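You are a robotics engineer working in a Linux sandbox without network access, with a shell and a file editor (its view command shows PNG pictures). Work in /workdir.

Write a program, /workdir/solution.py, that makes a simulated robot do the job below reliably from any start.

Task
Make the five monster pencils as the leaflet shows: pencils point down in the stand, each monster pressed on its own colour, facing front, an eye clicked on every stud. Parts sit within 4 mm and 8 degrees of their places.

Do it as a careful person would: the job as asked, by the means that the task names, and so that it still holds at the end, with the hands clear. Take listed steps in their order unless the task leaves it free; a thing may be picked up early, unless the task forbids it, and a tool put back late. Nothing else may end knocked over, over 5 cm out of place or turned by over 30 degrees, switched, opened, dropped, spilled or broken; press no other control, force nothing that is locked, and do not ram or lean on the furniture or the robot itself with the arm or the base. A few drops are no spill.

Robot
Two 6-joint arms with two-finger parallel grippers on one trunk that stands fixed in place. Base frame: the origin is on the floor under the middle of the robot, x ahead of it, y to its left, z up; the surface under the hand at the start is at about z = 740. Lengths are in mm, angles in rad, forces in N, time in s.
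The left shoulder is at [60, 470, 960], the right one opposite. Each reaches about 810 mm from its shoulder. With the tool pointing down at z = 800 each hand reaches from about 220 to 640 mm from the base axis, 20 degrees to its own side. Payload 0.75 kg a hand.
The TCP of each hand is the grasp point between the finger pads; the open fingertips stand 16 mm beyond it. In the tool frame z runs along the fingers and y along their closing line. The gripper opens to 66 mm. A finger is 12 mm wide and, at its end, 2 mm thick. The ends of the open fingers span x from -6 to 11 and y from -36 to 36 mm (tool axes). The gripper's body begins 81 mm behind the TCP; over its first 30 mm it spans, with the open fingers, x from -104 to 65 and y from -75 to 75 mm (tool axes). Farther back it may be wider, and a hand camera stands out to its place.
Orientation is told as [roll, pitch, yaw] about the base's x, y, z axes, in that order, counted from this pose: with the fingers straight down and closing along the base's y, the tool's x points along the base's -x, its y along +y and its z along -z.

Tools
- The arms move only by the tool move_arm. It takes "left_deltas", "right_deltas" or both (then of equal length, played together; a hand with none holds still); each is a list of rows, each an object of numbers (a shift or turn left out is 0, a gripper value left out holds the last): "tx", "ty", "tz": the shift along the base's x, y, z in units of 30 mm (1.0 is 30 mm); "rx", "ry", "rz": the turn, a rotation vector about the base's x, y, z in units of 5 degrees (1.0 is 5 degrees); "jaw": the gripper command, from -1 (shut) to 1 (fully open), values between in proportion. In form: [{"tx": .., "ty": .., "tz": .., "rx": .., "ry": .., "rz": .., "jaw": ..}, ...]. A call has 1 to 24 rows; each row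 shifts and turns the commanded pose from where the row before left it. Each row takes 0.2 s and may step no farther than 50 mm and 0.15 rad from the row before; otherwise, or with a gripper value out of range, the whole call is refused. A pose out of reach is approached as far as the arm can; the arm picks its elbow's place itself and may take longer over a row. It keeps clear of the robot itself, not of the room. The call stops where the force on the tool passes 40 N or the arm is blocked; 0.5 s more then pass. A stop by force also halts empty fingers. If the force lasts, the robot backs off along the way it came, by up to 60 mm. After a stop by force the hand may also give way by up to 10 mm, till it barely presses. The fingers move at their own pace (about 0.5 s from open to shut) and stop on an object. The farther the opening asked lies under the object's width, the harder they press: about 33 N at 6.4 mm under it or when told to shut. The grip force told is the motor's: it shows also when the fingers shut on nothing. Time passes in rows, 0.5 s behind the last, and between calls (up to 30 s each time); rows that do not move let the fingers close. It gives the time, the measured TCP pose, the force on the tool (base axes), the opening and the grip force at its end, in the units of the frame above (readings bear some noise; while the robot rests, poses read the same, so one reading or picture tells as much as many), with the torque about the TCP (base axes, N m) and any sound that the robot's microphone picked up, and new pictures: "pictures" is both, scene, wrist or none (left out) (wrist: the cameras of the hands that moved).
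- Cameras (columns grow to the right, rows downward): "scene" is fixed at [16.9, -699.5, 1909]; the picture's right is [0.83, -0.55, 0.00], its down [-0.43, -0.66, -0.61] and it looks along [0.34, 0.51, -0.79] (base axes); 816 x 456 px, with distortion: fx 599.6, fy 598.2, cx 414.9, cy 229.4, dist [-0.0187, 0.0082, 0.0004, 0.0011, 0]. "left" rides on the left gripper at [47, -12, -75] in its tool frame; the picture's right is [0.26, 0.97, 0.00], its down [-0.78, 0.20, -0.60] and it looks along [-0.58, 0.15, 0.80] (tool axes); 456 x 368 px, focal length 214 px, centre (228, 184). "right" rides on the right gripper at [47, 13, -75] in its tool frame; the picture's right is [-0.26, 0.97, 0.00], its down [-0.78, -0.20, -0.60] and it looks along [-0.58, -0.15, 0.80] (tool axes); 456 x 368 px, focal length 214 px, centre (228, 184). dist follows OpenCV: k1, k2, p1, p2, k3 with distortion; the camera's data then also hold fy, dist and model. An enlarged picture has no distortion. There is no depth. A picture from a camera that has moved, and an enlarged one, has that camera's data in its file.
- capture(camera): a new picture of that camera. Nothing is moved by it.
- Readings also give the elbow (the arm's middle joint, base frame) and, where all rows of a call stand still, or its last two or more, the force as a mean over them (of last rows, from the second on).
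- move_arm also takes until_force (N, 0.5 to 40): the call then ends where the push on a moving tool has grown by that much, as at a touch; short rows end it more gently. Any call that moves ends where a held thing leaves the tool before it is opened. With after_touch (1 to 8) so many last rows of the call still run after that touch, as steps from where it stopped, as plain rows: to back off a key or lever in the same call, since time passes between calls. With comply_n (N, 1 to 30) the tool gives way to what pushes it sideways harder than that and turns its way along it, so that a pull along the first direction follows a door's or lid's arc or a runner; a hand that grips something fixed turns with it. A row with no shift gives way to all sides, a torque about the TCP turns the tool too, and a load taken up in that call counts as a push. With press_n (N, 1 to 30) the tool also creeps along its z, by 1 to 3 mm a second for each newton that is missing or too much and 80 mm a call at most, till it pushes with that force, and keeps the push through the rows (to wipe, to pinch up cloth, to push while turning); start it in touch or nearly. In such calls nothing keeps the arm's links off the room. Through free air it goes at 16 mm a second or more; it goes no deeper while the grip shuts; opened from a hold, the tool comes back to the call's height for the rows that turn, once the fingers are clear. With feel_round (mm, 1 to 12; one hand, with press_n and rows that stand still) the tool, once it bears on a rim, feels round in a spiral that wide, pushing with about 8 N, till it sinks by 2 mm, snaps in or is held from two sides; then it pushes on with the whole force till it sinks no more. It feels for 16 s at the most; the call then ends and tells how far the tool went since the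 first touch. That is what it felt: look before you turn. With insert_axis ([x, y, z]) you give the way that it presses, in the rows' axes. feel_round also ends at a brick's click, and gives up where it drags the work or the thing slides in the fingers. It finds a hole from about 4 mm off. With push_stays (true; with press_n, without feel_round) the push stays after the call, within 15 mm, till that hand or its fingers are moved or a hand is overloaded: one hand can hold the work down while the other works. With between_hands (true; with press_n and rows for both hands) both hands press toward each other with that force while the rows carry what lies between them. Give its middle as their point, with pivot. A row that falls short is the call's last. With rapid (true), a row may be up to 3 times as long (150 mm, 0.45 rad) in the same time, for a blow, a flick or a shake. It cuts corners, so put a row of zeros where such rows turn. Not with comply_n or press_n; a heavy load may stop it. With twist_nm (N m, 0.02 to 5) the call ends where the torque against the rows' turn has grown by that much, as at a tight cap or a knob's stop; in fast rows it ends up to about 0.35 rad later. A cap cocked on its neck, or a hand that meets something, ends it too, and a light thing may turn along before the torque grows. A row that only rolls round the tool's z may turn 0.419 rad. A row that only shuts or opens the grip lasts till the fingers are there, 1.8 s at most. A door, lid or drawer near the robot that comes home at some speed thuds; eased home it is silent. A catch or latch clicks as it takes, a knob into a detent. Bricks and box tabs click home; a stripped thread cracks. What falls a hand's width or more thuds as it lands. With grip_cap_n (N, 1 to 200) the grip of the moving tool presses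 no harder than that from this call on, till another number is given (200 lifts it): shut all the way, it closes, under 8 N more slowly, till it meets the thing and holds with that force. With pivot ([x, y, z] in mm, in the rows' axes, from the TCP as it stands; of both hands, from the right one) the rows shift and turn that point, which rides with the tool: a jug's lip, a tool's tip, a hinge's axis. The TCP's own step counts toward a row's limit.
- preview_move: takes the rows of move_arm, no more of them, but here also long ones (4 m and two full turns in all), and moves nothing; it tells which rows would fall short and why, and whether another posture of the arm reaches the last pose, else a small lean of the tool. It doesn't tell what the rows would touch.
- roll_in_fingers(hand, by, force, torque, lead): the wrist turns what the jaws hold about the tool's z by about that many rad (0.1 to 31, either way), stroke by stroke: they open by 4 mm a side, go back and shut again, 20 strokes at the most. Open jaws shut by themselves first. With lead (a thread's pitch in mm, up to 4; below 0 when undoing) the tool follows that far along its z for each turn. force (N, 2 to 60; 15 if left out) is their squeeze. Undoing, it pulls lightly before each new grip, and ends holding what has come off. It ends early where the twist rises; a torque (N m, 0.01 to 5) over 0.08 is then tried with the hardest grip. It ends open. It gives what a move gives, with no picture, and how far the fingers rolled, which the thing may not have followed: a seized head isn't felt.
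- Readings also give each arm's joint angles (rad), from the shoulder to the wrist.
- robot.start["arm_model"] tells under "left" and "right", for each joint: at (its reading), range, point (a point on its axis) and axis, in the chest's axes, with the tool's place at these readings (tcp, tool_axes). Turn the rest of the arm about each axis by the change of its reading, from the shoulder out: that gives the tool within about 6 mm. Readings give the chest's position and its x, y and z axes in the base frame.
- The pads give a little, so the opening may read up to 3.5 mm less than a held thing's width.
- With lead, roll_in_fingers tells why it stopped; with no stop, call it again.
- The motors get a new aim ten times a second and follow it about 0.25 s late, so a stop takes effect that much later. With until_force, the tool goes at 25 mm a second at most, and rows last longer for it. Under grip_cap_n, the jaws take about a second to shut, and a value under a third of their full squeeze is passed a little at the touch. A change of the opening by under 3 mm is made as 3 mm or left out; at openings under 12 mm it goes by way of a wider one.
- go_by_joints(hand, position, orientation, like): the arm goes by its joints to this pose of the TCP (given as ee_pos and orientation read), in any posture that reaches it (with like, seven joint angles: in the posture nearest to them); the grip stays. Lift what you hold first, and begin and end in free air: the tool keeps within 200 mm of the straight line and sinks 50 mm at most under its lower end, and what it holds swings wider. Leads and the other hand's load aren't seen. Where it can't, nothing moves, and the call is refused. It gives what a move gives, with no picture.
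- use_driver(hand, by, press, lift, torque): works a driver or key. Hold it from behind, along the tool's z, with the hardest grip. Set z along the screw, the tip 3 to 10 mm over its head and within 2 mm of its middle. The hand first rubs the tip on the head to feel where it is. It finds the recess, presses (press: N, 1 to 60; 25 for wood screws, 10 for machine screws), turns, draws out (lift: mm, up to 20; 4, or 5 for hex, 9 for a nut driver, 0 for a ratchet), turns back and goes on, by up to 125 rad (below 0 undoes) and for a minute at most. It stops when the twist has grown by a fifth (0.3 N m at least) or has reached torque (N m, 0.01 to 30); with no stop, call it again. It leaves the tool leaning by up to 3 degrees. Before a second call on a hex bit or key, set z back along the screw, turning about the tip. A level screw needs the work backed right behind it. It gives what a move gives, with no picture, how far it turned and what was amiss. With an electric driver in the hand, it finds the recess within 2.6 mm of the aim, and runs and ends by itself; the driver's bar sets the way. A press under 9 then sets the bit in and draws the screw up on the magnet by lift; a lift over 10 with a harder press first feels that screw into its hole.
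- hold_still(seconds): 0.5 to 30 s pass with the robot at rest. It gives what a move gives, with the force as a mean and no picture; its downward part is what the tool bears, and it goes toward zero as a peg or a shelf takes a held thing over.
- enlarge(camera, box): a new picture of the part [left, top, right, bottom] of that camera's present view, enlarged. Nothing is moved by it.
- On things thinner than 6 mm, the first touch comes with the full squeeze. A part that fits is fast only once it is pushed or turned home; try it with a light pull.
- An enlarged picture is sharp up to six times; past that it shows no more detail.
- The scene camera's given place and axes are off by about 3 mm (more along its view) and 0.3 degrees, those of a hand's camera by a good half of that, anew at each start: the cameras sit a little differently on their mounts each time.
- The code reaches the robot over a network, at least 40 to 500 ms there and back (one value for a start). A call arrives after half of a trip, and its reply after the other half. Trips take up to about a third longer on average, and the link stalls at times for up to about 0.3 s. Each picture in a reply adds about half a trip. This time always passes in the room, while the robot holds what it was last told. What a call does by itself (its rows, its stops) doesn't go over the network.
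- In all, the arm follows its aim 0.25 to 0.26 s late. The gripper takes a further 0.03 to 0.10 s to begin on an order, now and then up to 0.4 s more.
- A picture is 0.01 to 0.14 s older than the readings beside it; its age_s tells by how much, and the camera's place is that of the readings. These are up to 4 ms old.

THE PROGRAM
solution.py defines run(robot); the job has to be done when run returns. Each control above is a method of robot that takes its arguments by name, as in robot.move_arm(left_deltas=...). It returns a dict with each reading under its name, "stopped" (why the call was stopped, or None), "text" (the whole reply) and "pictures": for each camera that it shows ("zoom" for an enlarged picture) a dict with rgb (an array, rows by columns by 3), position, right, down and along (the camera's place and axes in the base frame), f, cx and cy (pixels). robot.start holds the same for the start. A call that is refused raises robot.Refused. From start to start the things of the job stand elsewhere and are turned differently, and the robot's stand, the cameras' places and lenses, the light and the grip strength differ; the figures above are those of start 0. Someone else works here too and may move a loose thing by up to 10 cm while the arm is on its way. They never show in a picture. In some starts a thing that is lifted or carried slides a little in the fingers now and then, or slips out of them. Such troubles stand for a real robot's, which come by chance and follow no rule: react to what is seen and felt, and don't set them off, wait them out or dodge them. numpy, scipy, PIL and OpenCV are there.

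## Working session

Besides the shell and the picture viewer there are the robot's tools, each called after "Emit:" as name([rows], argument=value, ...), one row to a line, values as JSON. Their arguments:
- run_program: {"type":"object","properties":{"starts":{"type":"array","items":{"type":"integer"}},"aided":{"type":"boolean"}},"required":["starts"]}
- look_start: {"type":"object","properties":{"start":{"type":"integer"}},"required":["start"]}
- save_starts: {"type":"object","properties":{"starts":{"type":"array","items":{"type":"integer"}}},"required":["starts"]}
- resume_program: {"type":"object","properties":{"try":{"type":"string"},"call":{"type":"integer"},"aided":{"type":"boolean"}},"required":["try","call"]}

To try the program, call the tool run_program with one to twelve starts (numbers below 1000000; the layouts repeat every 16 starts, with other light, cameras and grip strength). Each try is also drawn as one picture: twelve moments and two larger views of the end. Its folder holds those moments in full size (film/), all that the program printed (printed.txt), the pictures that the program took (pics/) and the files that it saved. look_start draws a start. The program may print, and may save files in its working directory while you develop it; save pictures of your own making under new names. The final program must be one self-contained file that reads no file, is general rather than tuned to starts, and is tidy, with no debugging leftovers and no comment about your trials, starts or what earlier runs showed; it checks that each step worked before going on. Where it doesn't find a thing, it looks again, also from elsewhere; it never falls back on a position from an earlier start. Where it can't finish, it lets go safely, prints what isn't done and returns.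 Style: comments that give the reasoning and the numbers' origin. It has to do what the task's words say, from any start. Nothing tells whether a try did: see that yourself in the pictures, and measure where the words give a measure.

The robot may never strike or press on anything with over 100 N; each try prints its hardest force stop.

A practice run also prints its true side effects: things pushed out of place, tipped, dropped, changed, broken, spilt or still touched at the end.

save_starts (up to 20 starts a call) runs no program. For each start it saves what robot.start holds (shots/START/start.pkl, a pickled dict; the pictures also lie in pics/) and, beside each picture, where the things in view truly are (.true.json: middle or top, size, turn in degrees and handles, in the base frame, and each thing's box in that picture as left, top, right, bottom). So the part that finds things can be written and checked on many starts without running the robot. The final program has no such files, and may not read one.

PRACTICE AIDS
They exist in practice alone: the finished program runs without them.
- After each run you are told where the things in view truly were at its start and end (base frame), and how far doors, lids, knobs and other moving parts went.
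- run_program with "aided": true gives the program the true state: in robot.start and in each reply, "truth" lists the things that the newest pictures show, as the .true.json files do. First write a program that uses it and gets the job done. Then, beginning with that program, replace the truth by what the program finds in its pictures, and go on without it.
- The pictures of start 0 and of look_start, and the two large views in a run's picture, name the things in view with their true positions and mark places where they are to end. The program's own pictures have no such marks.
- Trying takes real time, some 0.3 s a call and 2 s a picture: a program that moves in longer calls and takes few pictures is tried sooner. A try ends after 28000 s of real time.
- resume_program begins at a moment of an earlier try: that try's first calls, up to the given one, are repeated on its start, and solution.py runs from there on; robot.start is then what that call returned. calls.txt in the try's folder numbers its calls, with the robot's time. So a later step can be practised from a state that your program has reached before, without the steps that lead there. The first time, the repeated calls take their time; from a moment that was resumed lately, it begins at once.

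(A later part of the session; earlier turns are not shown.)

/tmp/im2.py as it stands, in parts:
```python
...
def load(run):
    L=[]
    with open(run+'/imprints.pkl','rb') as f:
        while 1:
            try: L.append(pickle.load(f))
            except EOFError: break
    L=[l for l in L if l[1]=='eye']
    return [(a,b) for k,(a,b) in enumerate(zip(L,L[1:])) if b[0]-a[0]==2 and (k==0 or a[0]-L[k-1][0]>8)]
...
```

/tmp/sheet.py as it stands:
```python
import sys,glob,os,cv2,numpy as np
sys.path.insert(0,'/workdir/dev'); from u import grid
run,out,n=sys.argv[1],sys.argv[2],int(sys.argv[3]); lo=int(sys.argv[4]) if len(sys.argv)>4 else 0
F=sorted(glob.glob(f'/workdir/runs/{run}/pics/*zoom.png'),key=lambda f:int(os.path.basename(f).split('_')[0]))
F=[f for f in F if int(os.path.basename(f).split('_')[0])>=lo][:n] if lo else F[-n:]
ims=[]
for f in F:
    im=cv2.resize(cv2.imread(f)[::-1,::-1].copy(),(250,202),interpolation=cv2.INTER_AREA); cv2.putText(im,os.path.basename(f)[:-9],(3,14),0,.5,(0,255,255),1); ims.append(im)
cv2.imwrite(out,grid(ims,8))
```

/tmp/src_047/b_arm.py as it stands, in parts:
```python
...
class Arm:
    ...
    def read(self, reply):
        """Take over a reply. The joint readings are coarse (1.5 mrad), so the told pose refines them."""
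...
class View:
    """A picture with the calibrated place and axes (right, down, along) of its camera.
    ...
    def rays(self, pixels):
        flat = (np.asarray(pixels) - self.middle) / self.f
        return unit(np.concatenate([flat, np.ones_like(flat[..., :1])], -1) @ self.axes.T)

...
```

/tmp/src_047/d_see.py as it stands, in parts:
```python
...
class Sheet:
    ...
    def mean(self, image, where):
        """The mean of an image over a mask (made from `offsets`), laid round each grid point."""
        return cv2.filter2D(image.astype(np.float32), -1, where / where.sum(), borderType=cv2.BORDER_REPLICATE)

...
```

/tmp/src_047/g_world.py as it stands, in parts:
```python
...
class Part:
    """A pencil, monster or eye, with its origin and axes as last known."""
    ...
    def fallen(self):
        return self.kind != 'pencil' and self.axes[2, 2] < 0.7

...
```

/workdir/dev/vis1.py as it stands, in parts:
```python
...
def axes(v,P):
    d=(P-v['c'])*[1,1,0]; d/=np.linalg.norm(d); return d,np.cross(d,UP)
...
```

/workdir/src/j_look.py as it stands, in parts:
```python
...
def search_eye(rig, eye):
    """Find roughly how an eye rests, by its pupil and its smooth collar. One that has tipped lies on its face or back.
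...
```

View /tmp/s1.png

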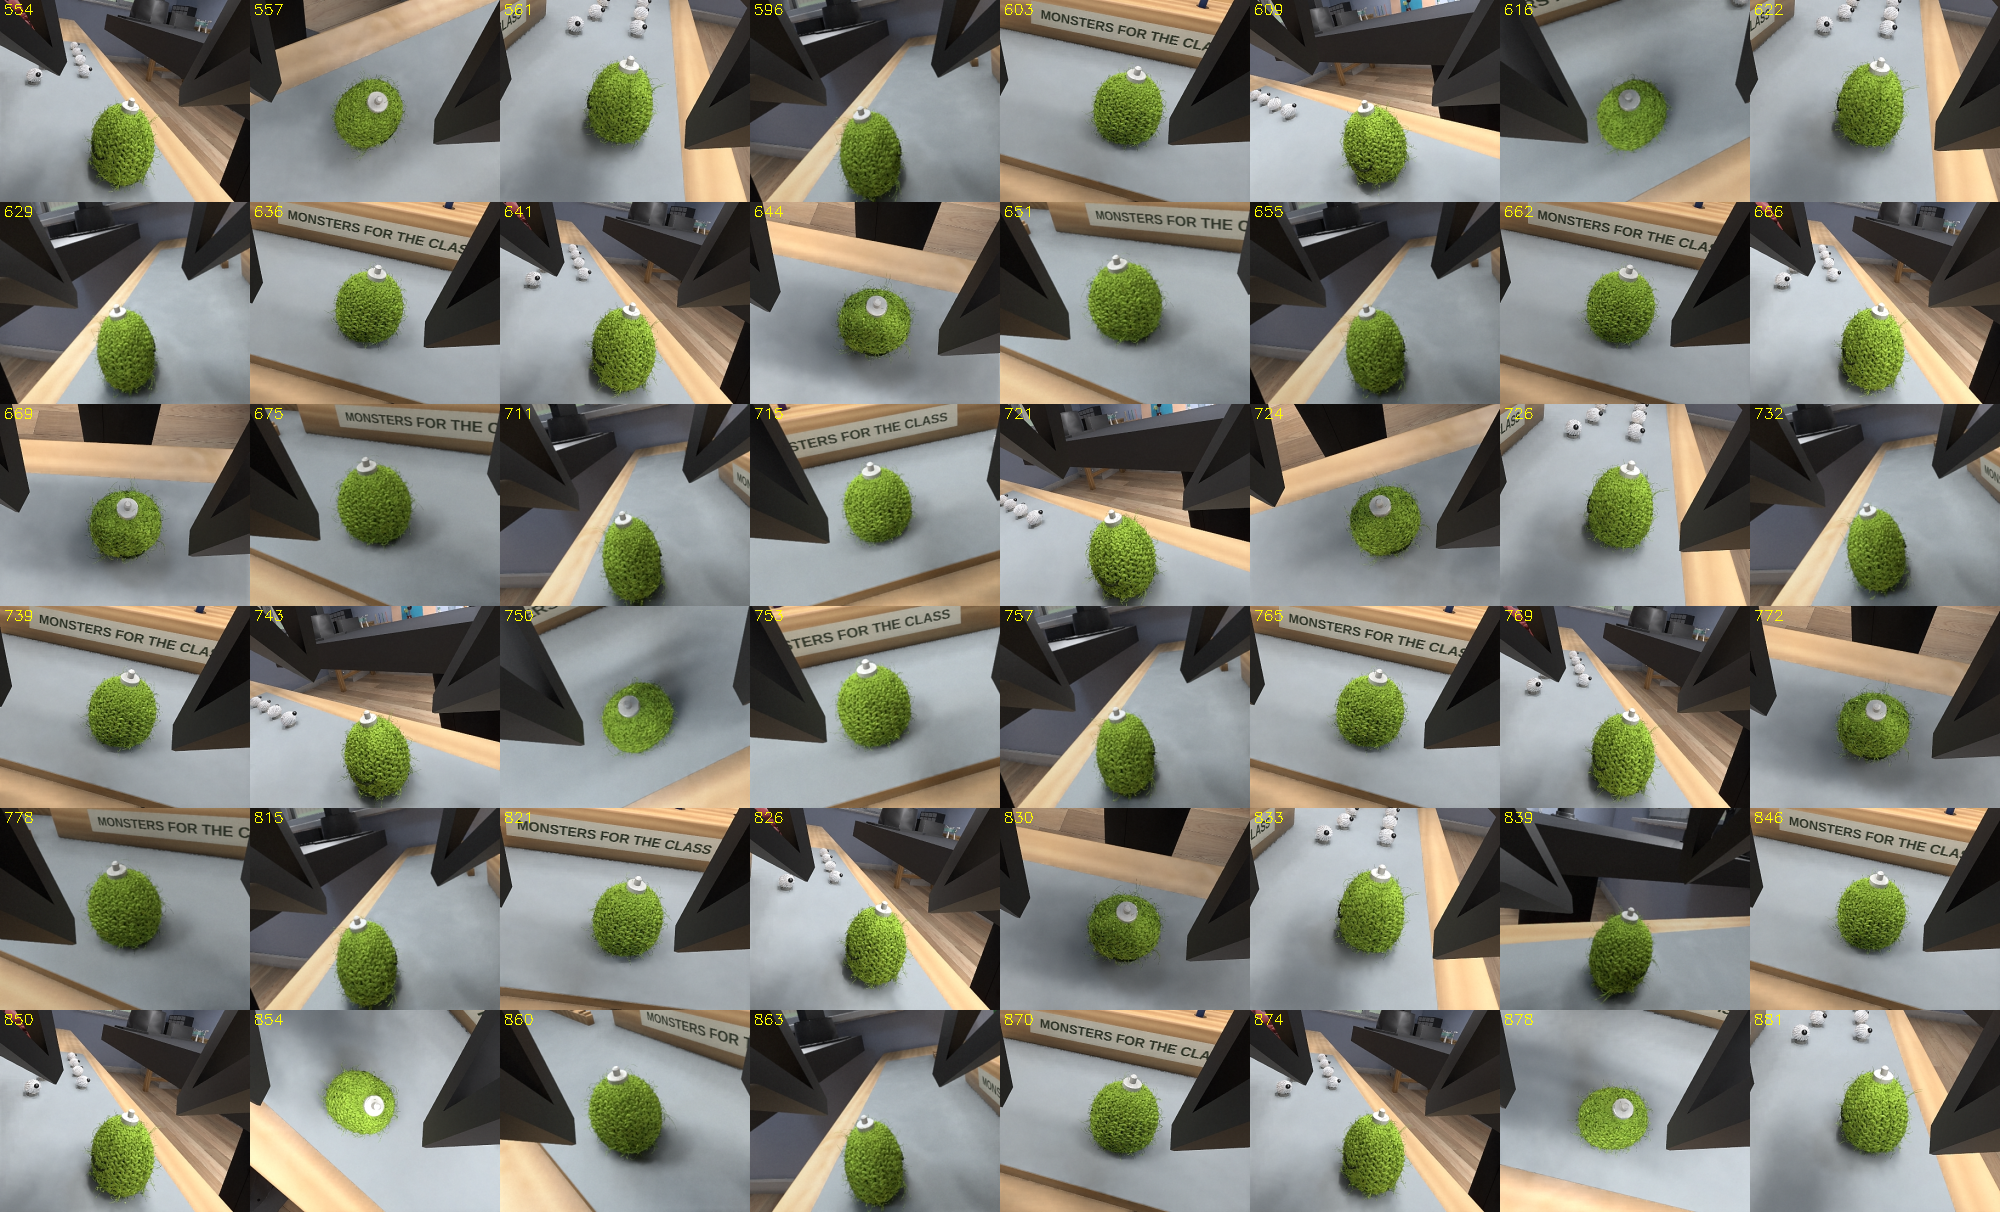

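View /tmp/s2.png

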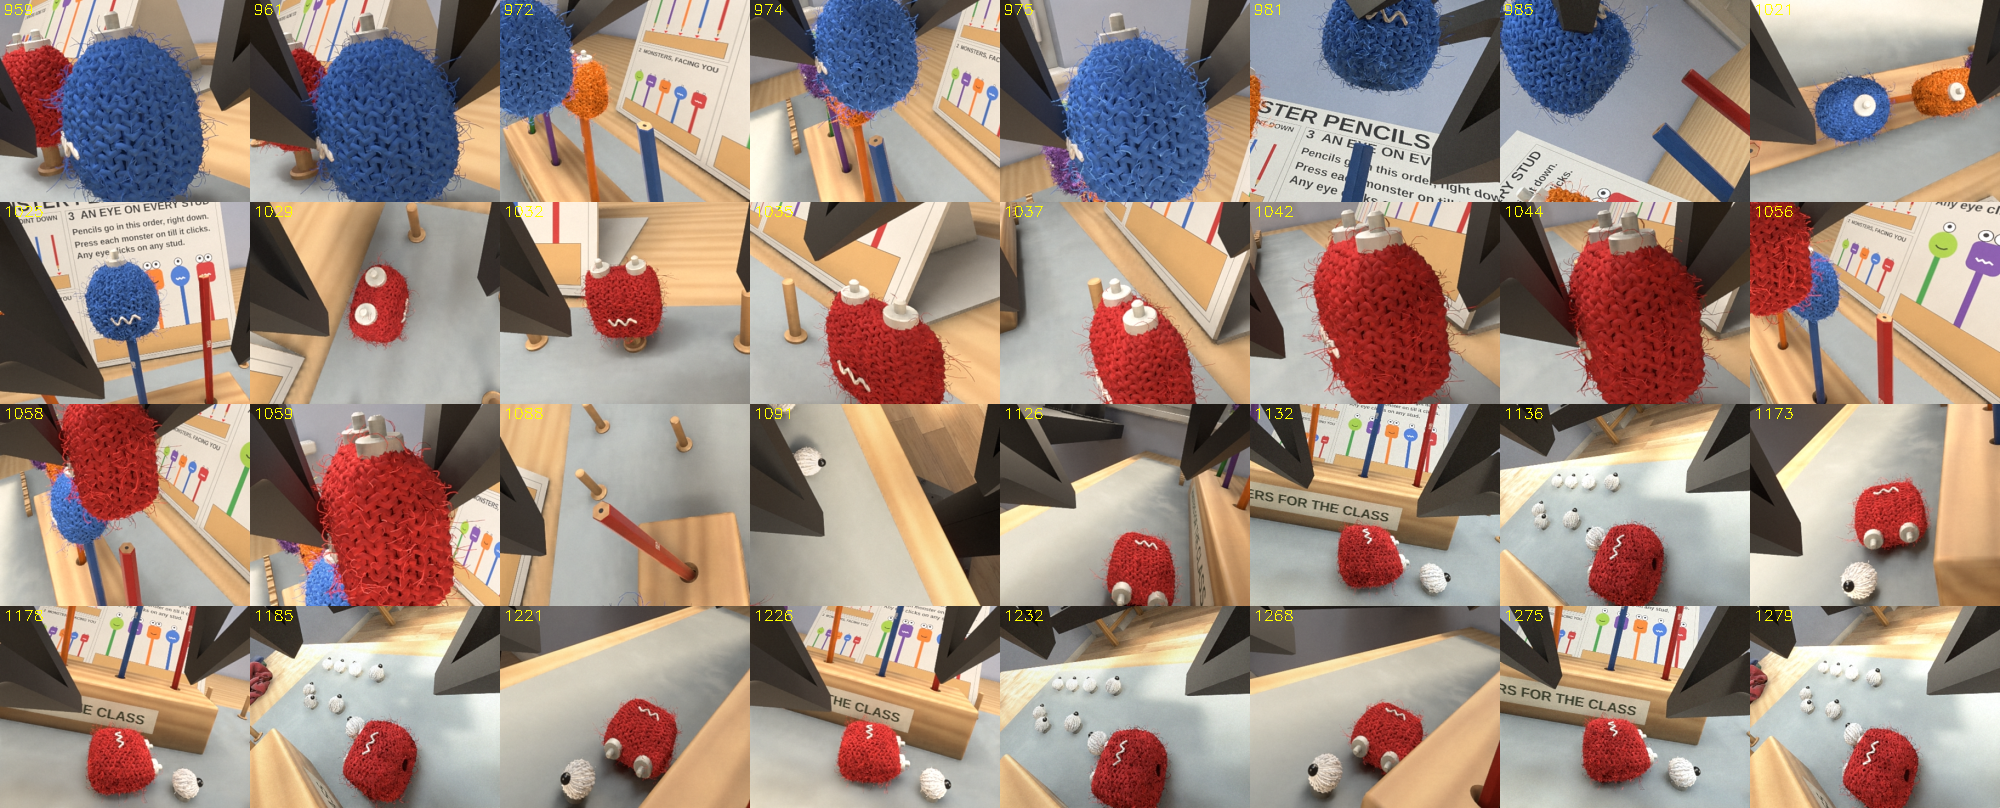

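View /tmp/s3.png

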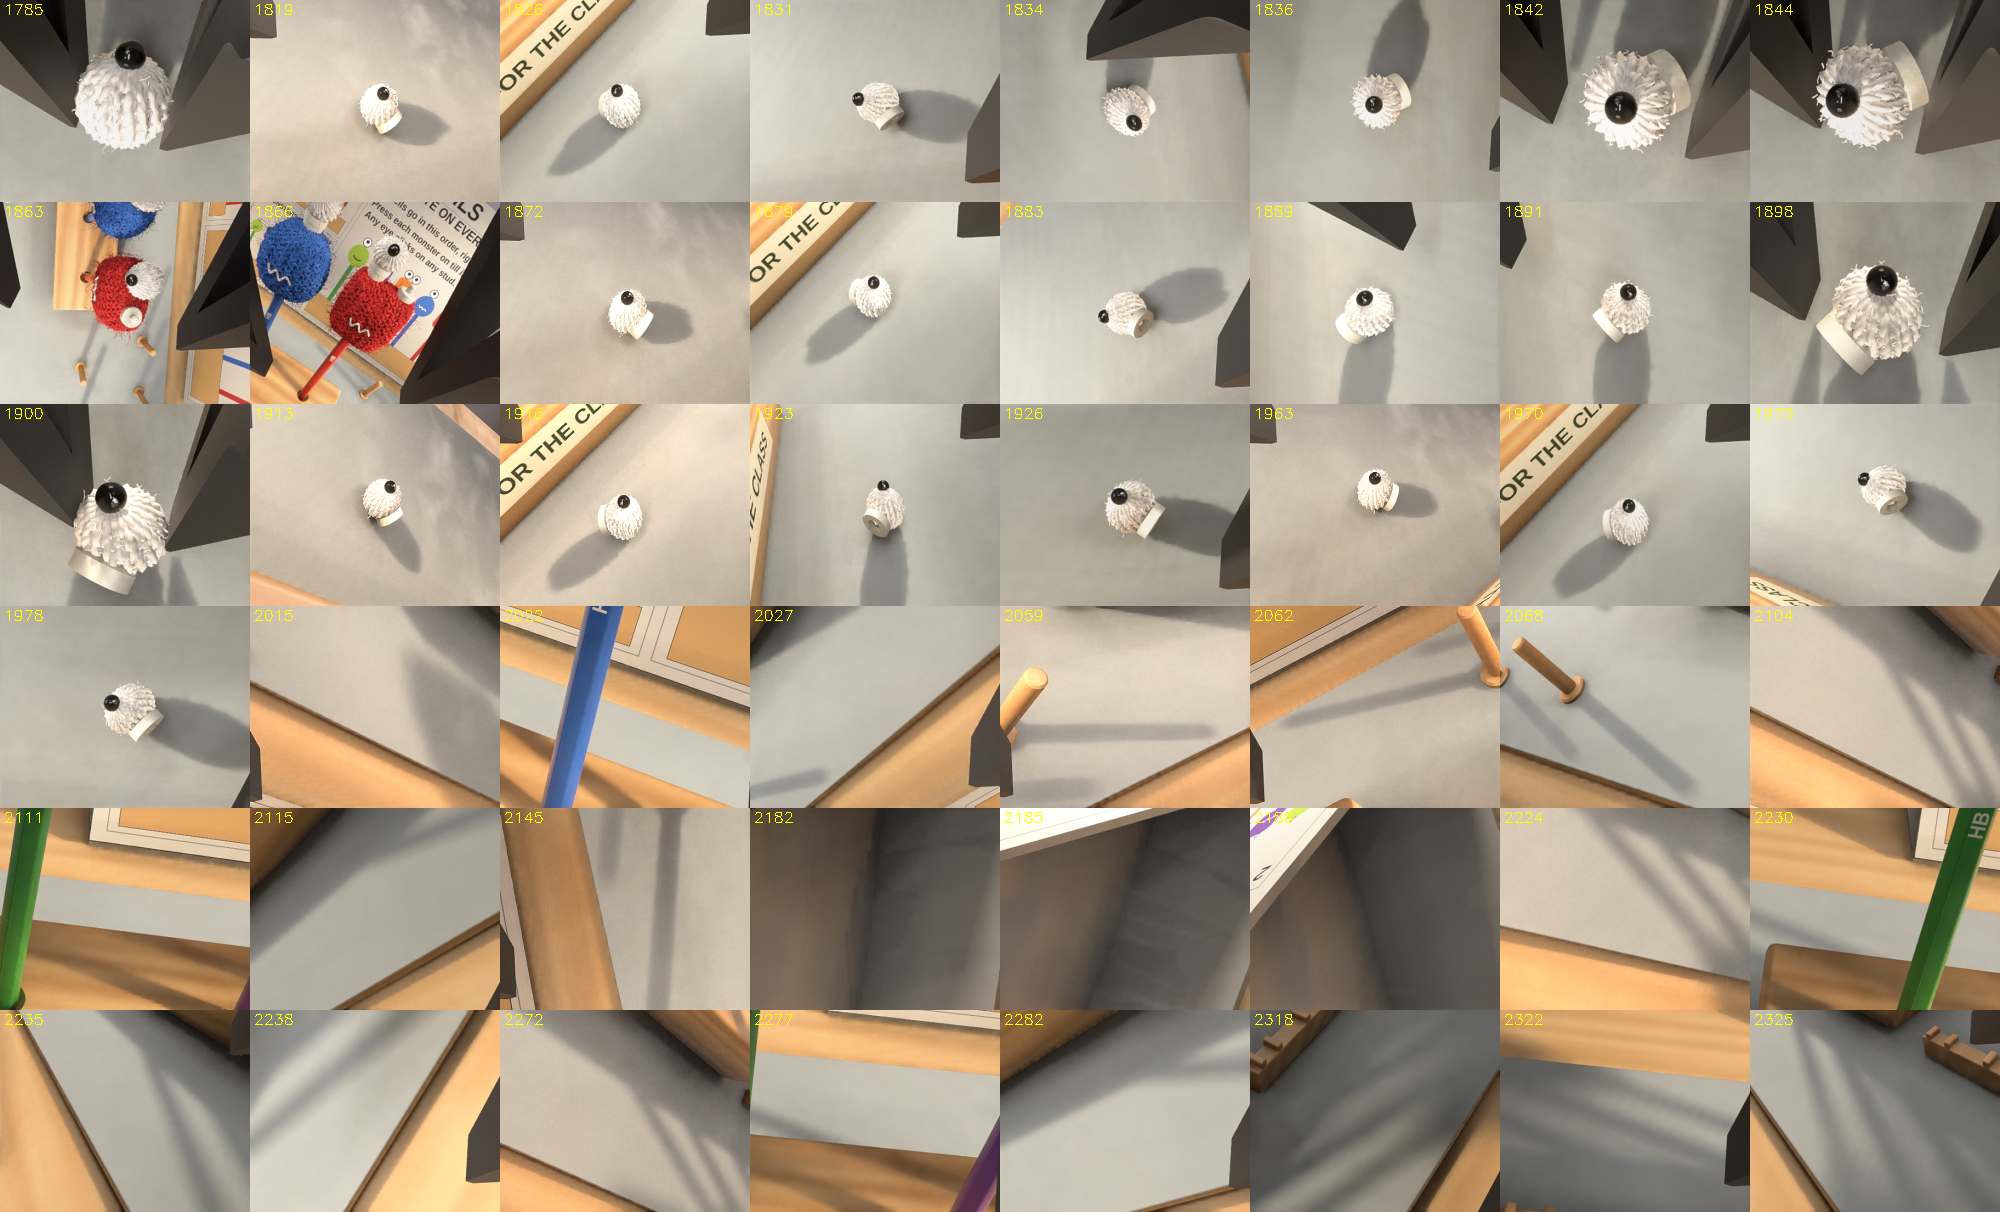

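```bash
cd /workdir && grep -n "PUPIL =\|EYE_HEIGHT.*=\|STAND_HALF.*=\|^MAT\|PUPIL,.*=" src/*.py | head; grep -n "def shown_at" -A8 src/d_see.py; grep -n "def clearance" -A22 src/b_arm.py; grep -n "def balls\|def hand_balls" -A16 src/b_arm.py; grep -c "fallen?" runs/*/o.txt | grep -v ":0"; python3 /tmp/sheet.py 047_start1203 /tmp/s1.png 16 395; python3 build.py
cat > /tmp/se.py <<'EOF'
exec(open('/workdir/dev/off.py').read()); import json,glob
def pv(run,n):
    j=json.load(open(f'/workdir/runs/{run}/pics/{n}_zoom.json')); rgb=cv2.imread(f'/workdir/runs/{run}/pics/{n}_zoom.png')[...,::-1]
    m=np.median(rgb.reshape(-1,3),0); v=View(dict(j,rgb=rgb),np.array(j['position']),np.array([j['right'],j['down'],j['along']]).T,m.mean()/m)
    r=v.rays([228,184]); v.guess=v.place+r*(760-v.place[2])/r[2]; return v
def trial(views):
    e=Part('eye','white',views[0].guess)
    def it(*a):
        for v in views: e.place=getattr(v,'guess',e.place); yield v
    globals()['look_round']=it
    class R: truth=None
    search_eye(R,e); return e
if __name__=='__main__':
  for ns in (1819,1826,1831),(1872,1879,1883),(1913,1916,1923),(1963,1970,1975):
    e=trial([pv('047_start1110',n) for n in ns]); print(ns,e.axes[:,2],e.fallen())
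EOF
python3 /tmp/se.py
```

```text
src/e_find.py:4:MAT = 749.
src/e_find.py:6:STAND_HEIGHT, STAND_HALF, HOLE_PITCH, HOLE_DEPTH = 56., np.array([35., 170.]), 66., 50.
src/e_find.py:9:EYE_HEIGHT, PUPIL = 9.7, np.array([-9.2, 0., 5.1])      # the ball's middle; the pupil from there
src/k_job.py:345:        pupil = sight_pupil(above, ball.point + monster.axes @ PUPIL, 6); b = ball.at_height(eye.place[2]) - pupil.at_height(eye.place[2] + PUPIL[2]); log('   has eye', ball.score, pupil.score, np.degrees(heading(b)), norm(b[:2]), true(rig, 'eye', eye.place))  #dev
src/k_job.py:407:    solids += [solid(monster.stud(k) + EYE_HEIGHT * UP, radius=EYE_RADIUS - 3) for k in beside]
140:    def shown_at(self, image, points):
141-        """An image of this patch, read where the points (a 2D array of them) show."""
142-        sight = points - self.view.place
143-        on_patch = self.view.place + sight * (norm(self.centre - self.view.place) / (sight @ self.sight))[..., None]
144-        at = (on_patch - self.centre) @ self.directions.T / self.step + len(image) // 2
145-        return cv2.remap(image, at.astype(np.float32), None, cv2.INTER_LINEAR)
146-
147-    def peak(self, score, reach):
148-        """The middle of the score's highest peak within reach of the centre, as a sighting."""
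181:    def clearance(self, q, solids, gap=None):
182-        """Least distance of hand, forearm and load from the solids; -inf for a pose out of reach.
183-
184-        With a gap, it is that of the hand alone at this opening.
185-        """
186-        q = np.atleast_2d(q)
187-        clear = np.full(len(q), -np.inf)
188-        reached = ~np.isnan(q[:, 0])
189-        elbow, wrist, p, R = self.chain(q[reached])
190-        balls = self.balls() if gap is None else hand_balls(self.side, gap)
191-        forearm = elbow[:, None] + np.linspace(0, 0.85, 6)[:, None] * (wrist - elbow)[:, None]
192-        points = np.concatenate([p[:, None] + balls[:, :3] @ np.swapaxes(R, 1, 2), forearm], 1)
193-        clear[reached] = (distance(points, solids) - np.r_[balls[:, 3], np.full(6, 45)]).min(1, initial=np.inf)
194-        return clear
195-
196-    def obstacles(self, without=()):
197-        return self.rig.world.solids((self.held, *without)) + self.rig.other(self).solids()
198-
199-    def between(self, q0, q1, step):
200-        """Joint angles from q0 (left out) to q1, so close that no part of the hand moves over `step`."""
201-        lever = np.array([650, 650, 480, 220, 220, 130])
202-        n = int(max(norm((q1 - q0) * lever) / step, np.abs(q1 - q0).sum() / 0.145)) + 1   # a row turns 0.15 at most
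203-        return q0 + (q1 - q0) * np.arange(1, n + 1)[:, None] / n
19:def hand_balls(side, gap):
20-    """Balls (x, y, z, radius in tool axes) that fill the hand at an opening.
21-
22-    A finger is a wedge, 12 wide and 2.5 thick at its end and 58 by 20 at its root. Behind the
23-    fingers come their rail, the motor, the camera on one side and its counterweight on the other.
24-    """
25-    balls = []
26-    for z, across, finger in itertools.product((14.8, 11, 6, 0, -9, -21, -36, -54), (-1, 0, 1), (-1, 1)):
27-        back = 17 - z
28-        radius = 1.25 + 0.128 * back
29-        balls.append((2.5 - 0.035 * back + across * (5.7 + 0.33 * back - radius),
30-                      finger * (gap / 2 + 1.25 + 0.238 * back), z, radius))
31-    balls += [(x, y, -84, 13) for x in (-6, 18) for y in np.linspace(-63, 63, 8)]
32-    balls += [(-3, 0, z, 40) for z in (-125, -160, -200)]
33-    balls += [(53, 15 * side, -81, 17), (38, 12 * side, -95, 16), (-82, 0, -105, 30), (-50, 0, -120, 22)]
34-    return np.array(balls, float)
35-
--
173:    def balls(self):
174-        """Balls that fill the hand as it now is, and then its load."""
175-        balls = hand_balls(self.side, self.gap)
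176-        if self.held:
177-            load = self.held.balls()
178-            balls = np.r_[balls, np.c_[self.grip.at + load[:, :3] @ self.grip.axes.T, load[:, 3]]]
179-        return balls
180-
181-    def clearance(self, q, solids, gap=None):
182-        """Least distance of hand, forearm and load from the solids; -inf for a pose out of reach.
183-
184-        With a gap, it is that of the hand alone at this opening.
185-        """
186-        q = np.atleast_2d(q)
187-        clear = np.full(len(q), -np.inf)
188-        reached = ~np.isnan(q[:, 0])
189-        elbow, wrist, p, R = self.chain(q[reached])
runs/042_start184/o.txt:11
runs/042_start197/o.txt:9
runs/043_start209/o.txt:3
runs/043_start210/o.txt:3
runs/046_start242/o.txt:1
   fallen? 0.62 [381.4  81.9 760. ] 0.28 [78. 48.] None
   fallen? 0.89 [374.9  67.9 760. ] 0.47 [72. 48.] None
   fallen? 0.7 [383.4  94.4 760. ] 0.68 [72. 48.] None
(1819, 1826, 1831) [0.2 0.7 0.7] True
   fallen? 0.7 [378.3  77.9 760. ] 0.31 [60. 36.] None
   fallen? 0.93 [370.5  65.7 760. ] 0.45 [60. 36.] None
   fallen? 0.6 [376.1  92.9 760. ] 0.61 [60. 36.] None
(1872, 1879, 1883) [0.3 0.5 0.8] False
   fallen? 0.61 [382.  94. 760.] 0.27 [66. 36.] None
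   fallen? 0.83 [377.1  82.2 760. ] 0.46 [66. 36.] None
   fallen? 0.77 [380.8  83.8 760. ] 0.65 [60. 36.] None
(1913, 1916, 1923) [0.3 0.5 0.8] False
   fallen? 0.75 [379.1  84.1 760. ] 0.28 [72. 36.] None
   fallen? 0.89 [372.7  69.3 760. ] 0.49 [60. 36.] None
   fallen? 0.66 [361.4  91.1 760. ] 0.66 [60. 36.] None
(1963, 1970, 1975) [0.3 0.5 0.8] False
```

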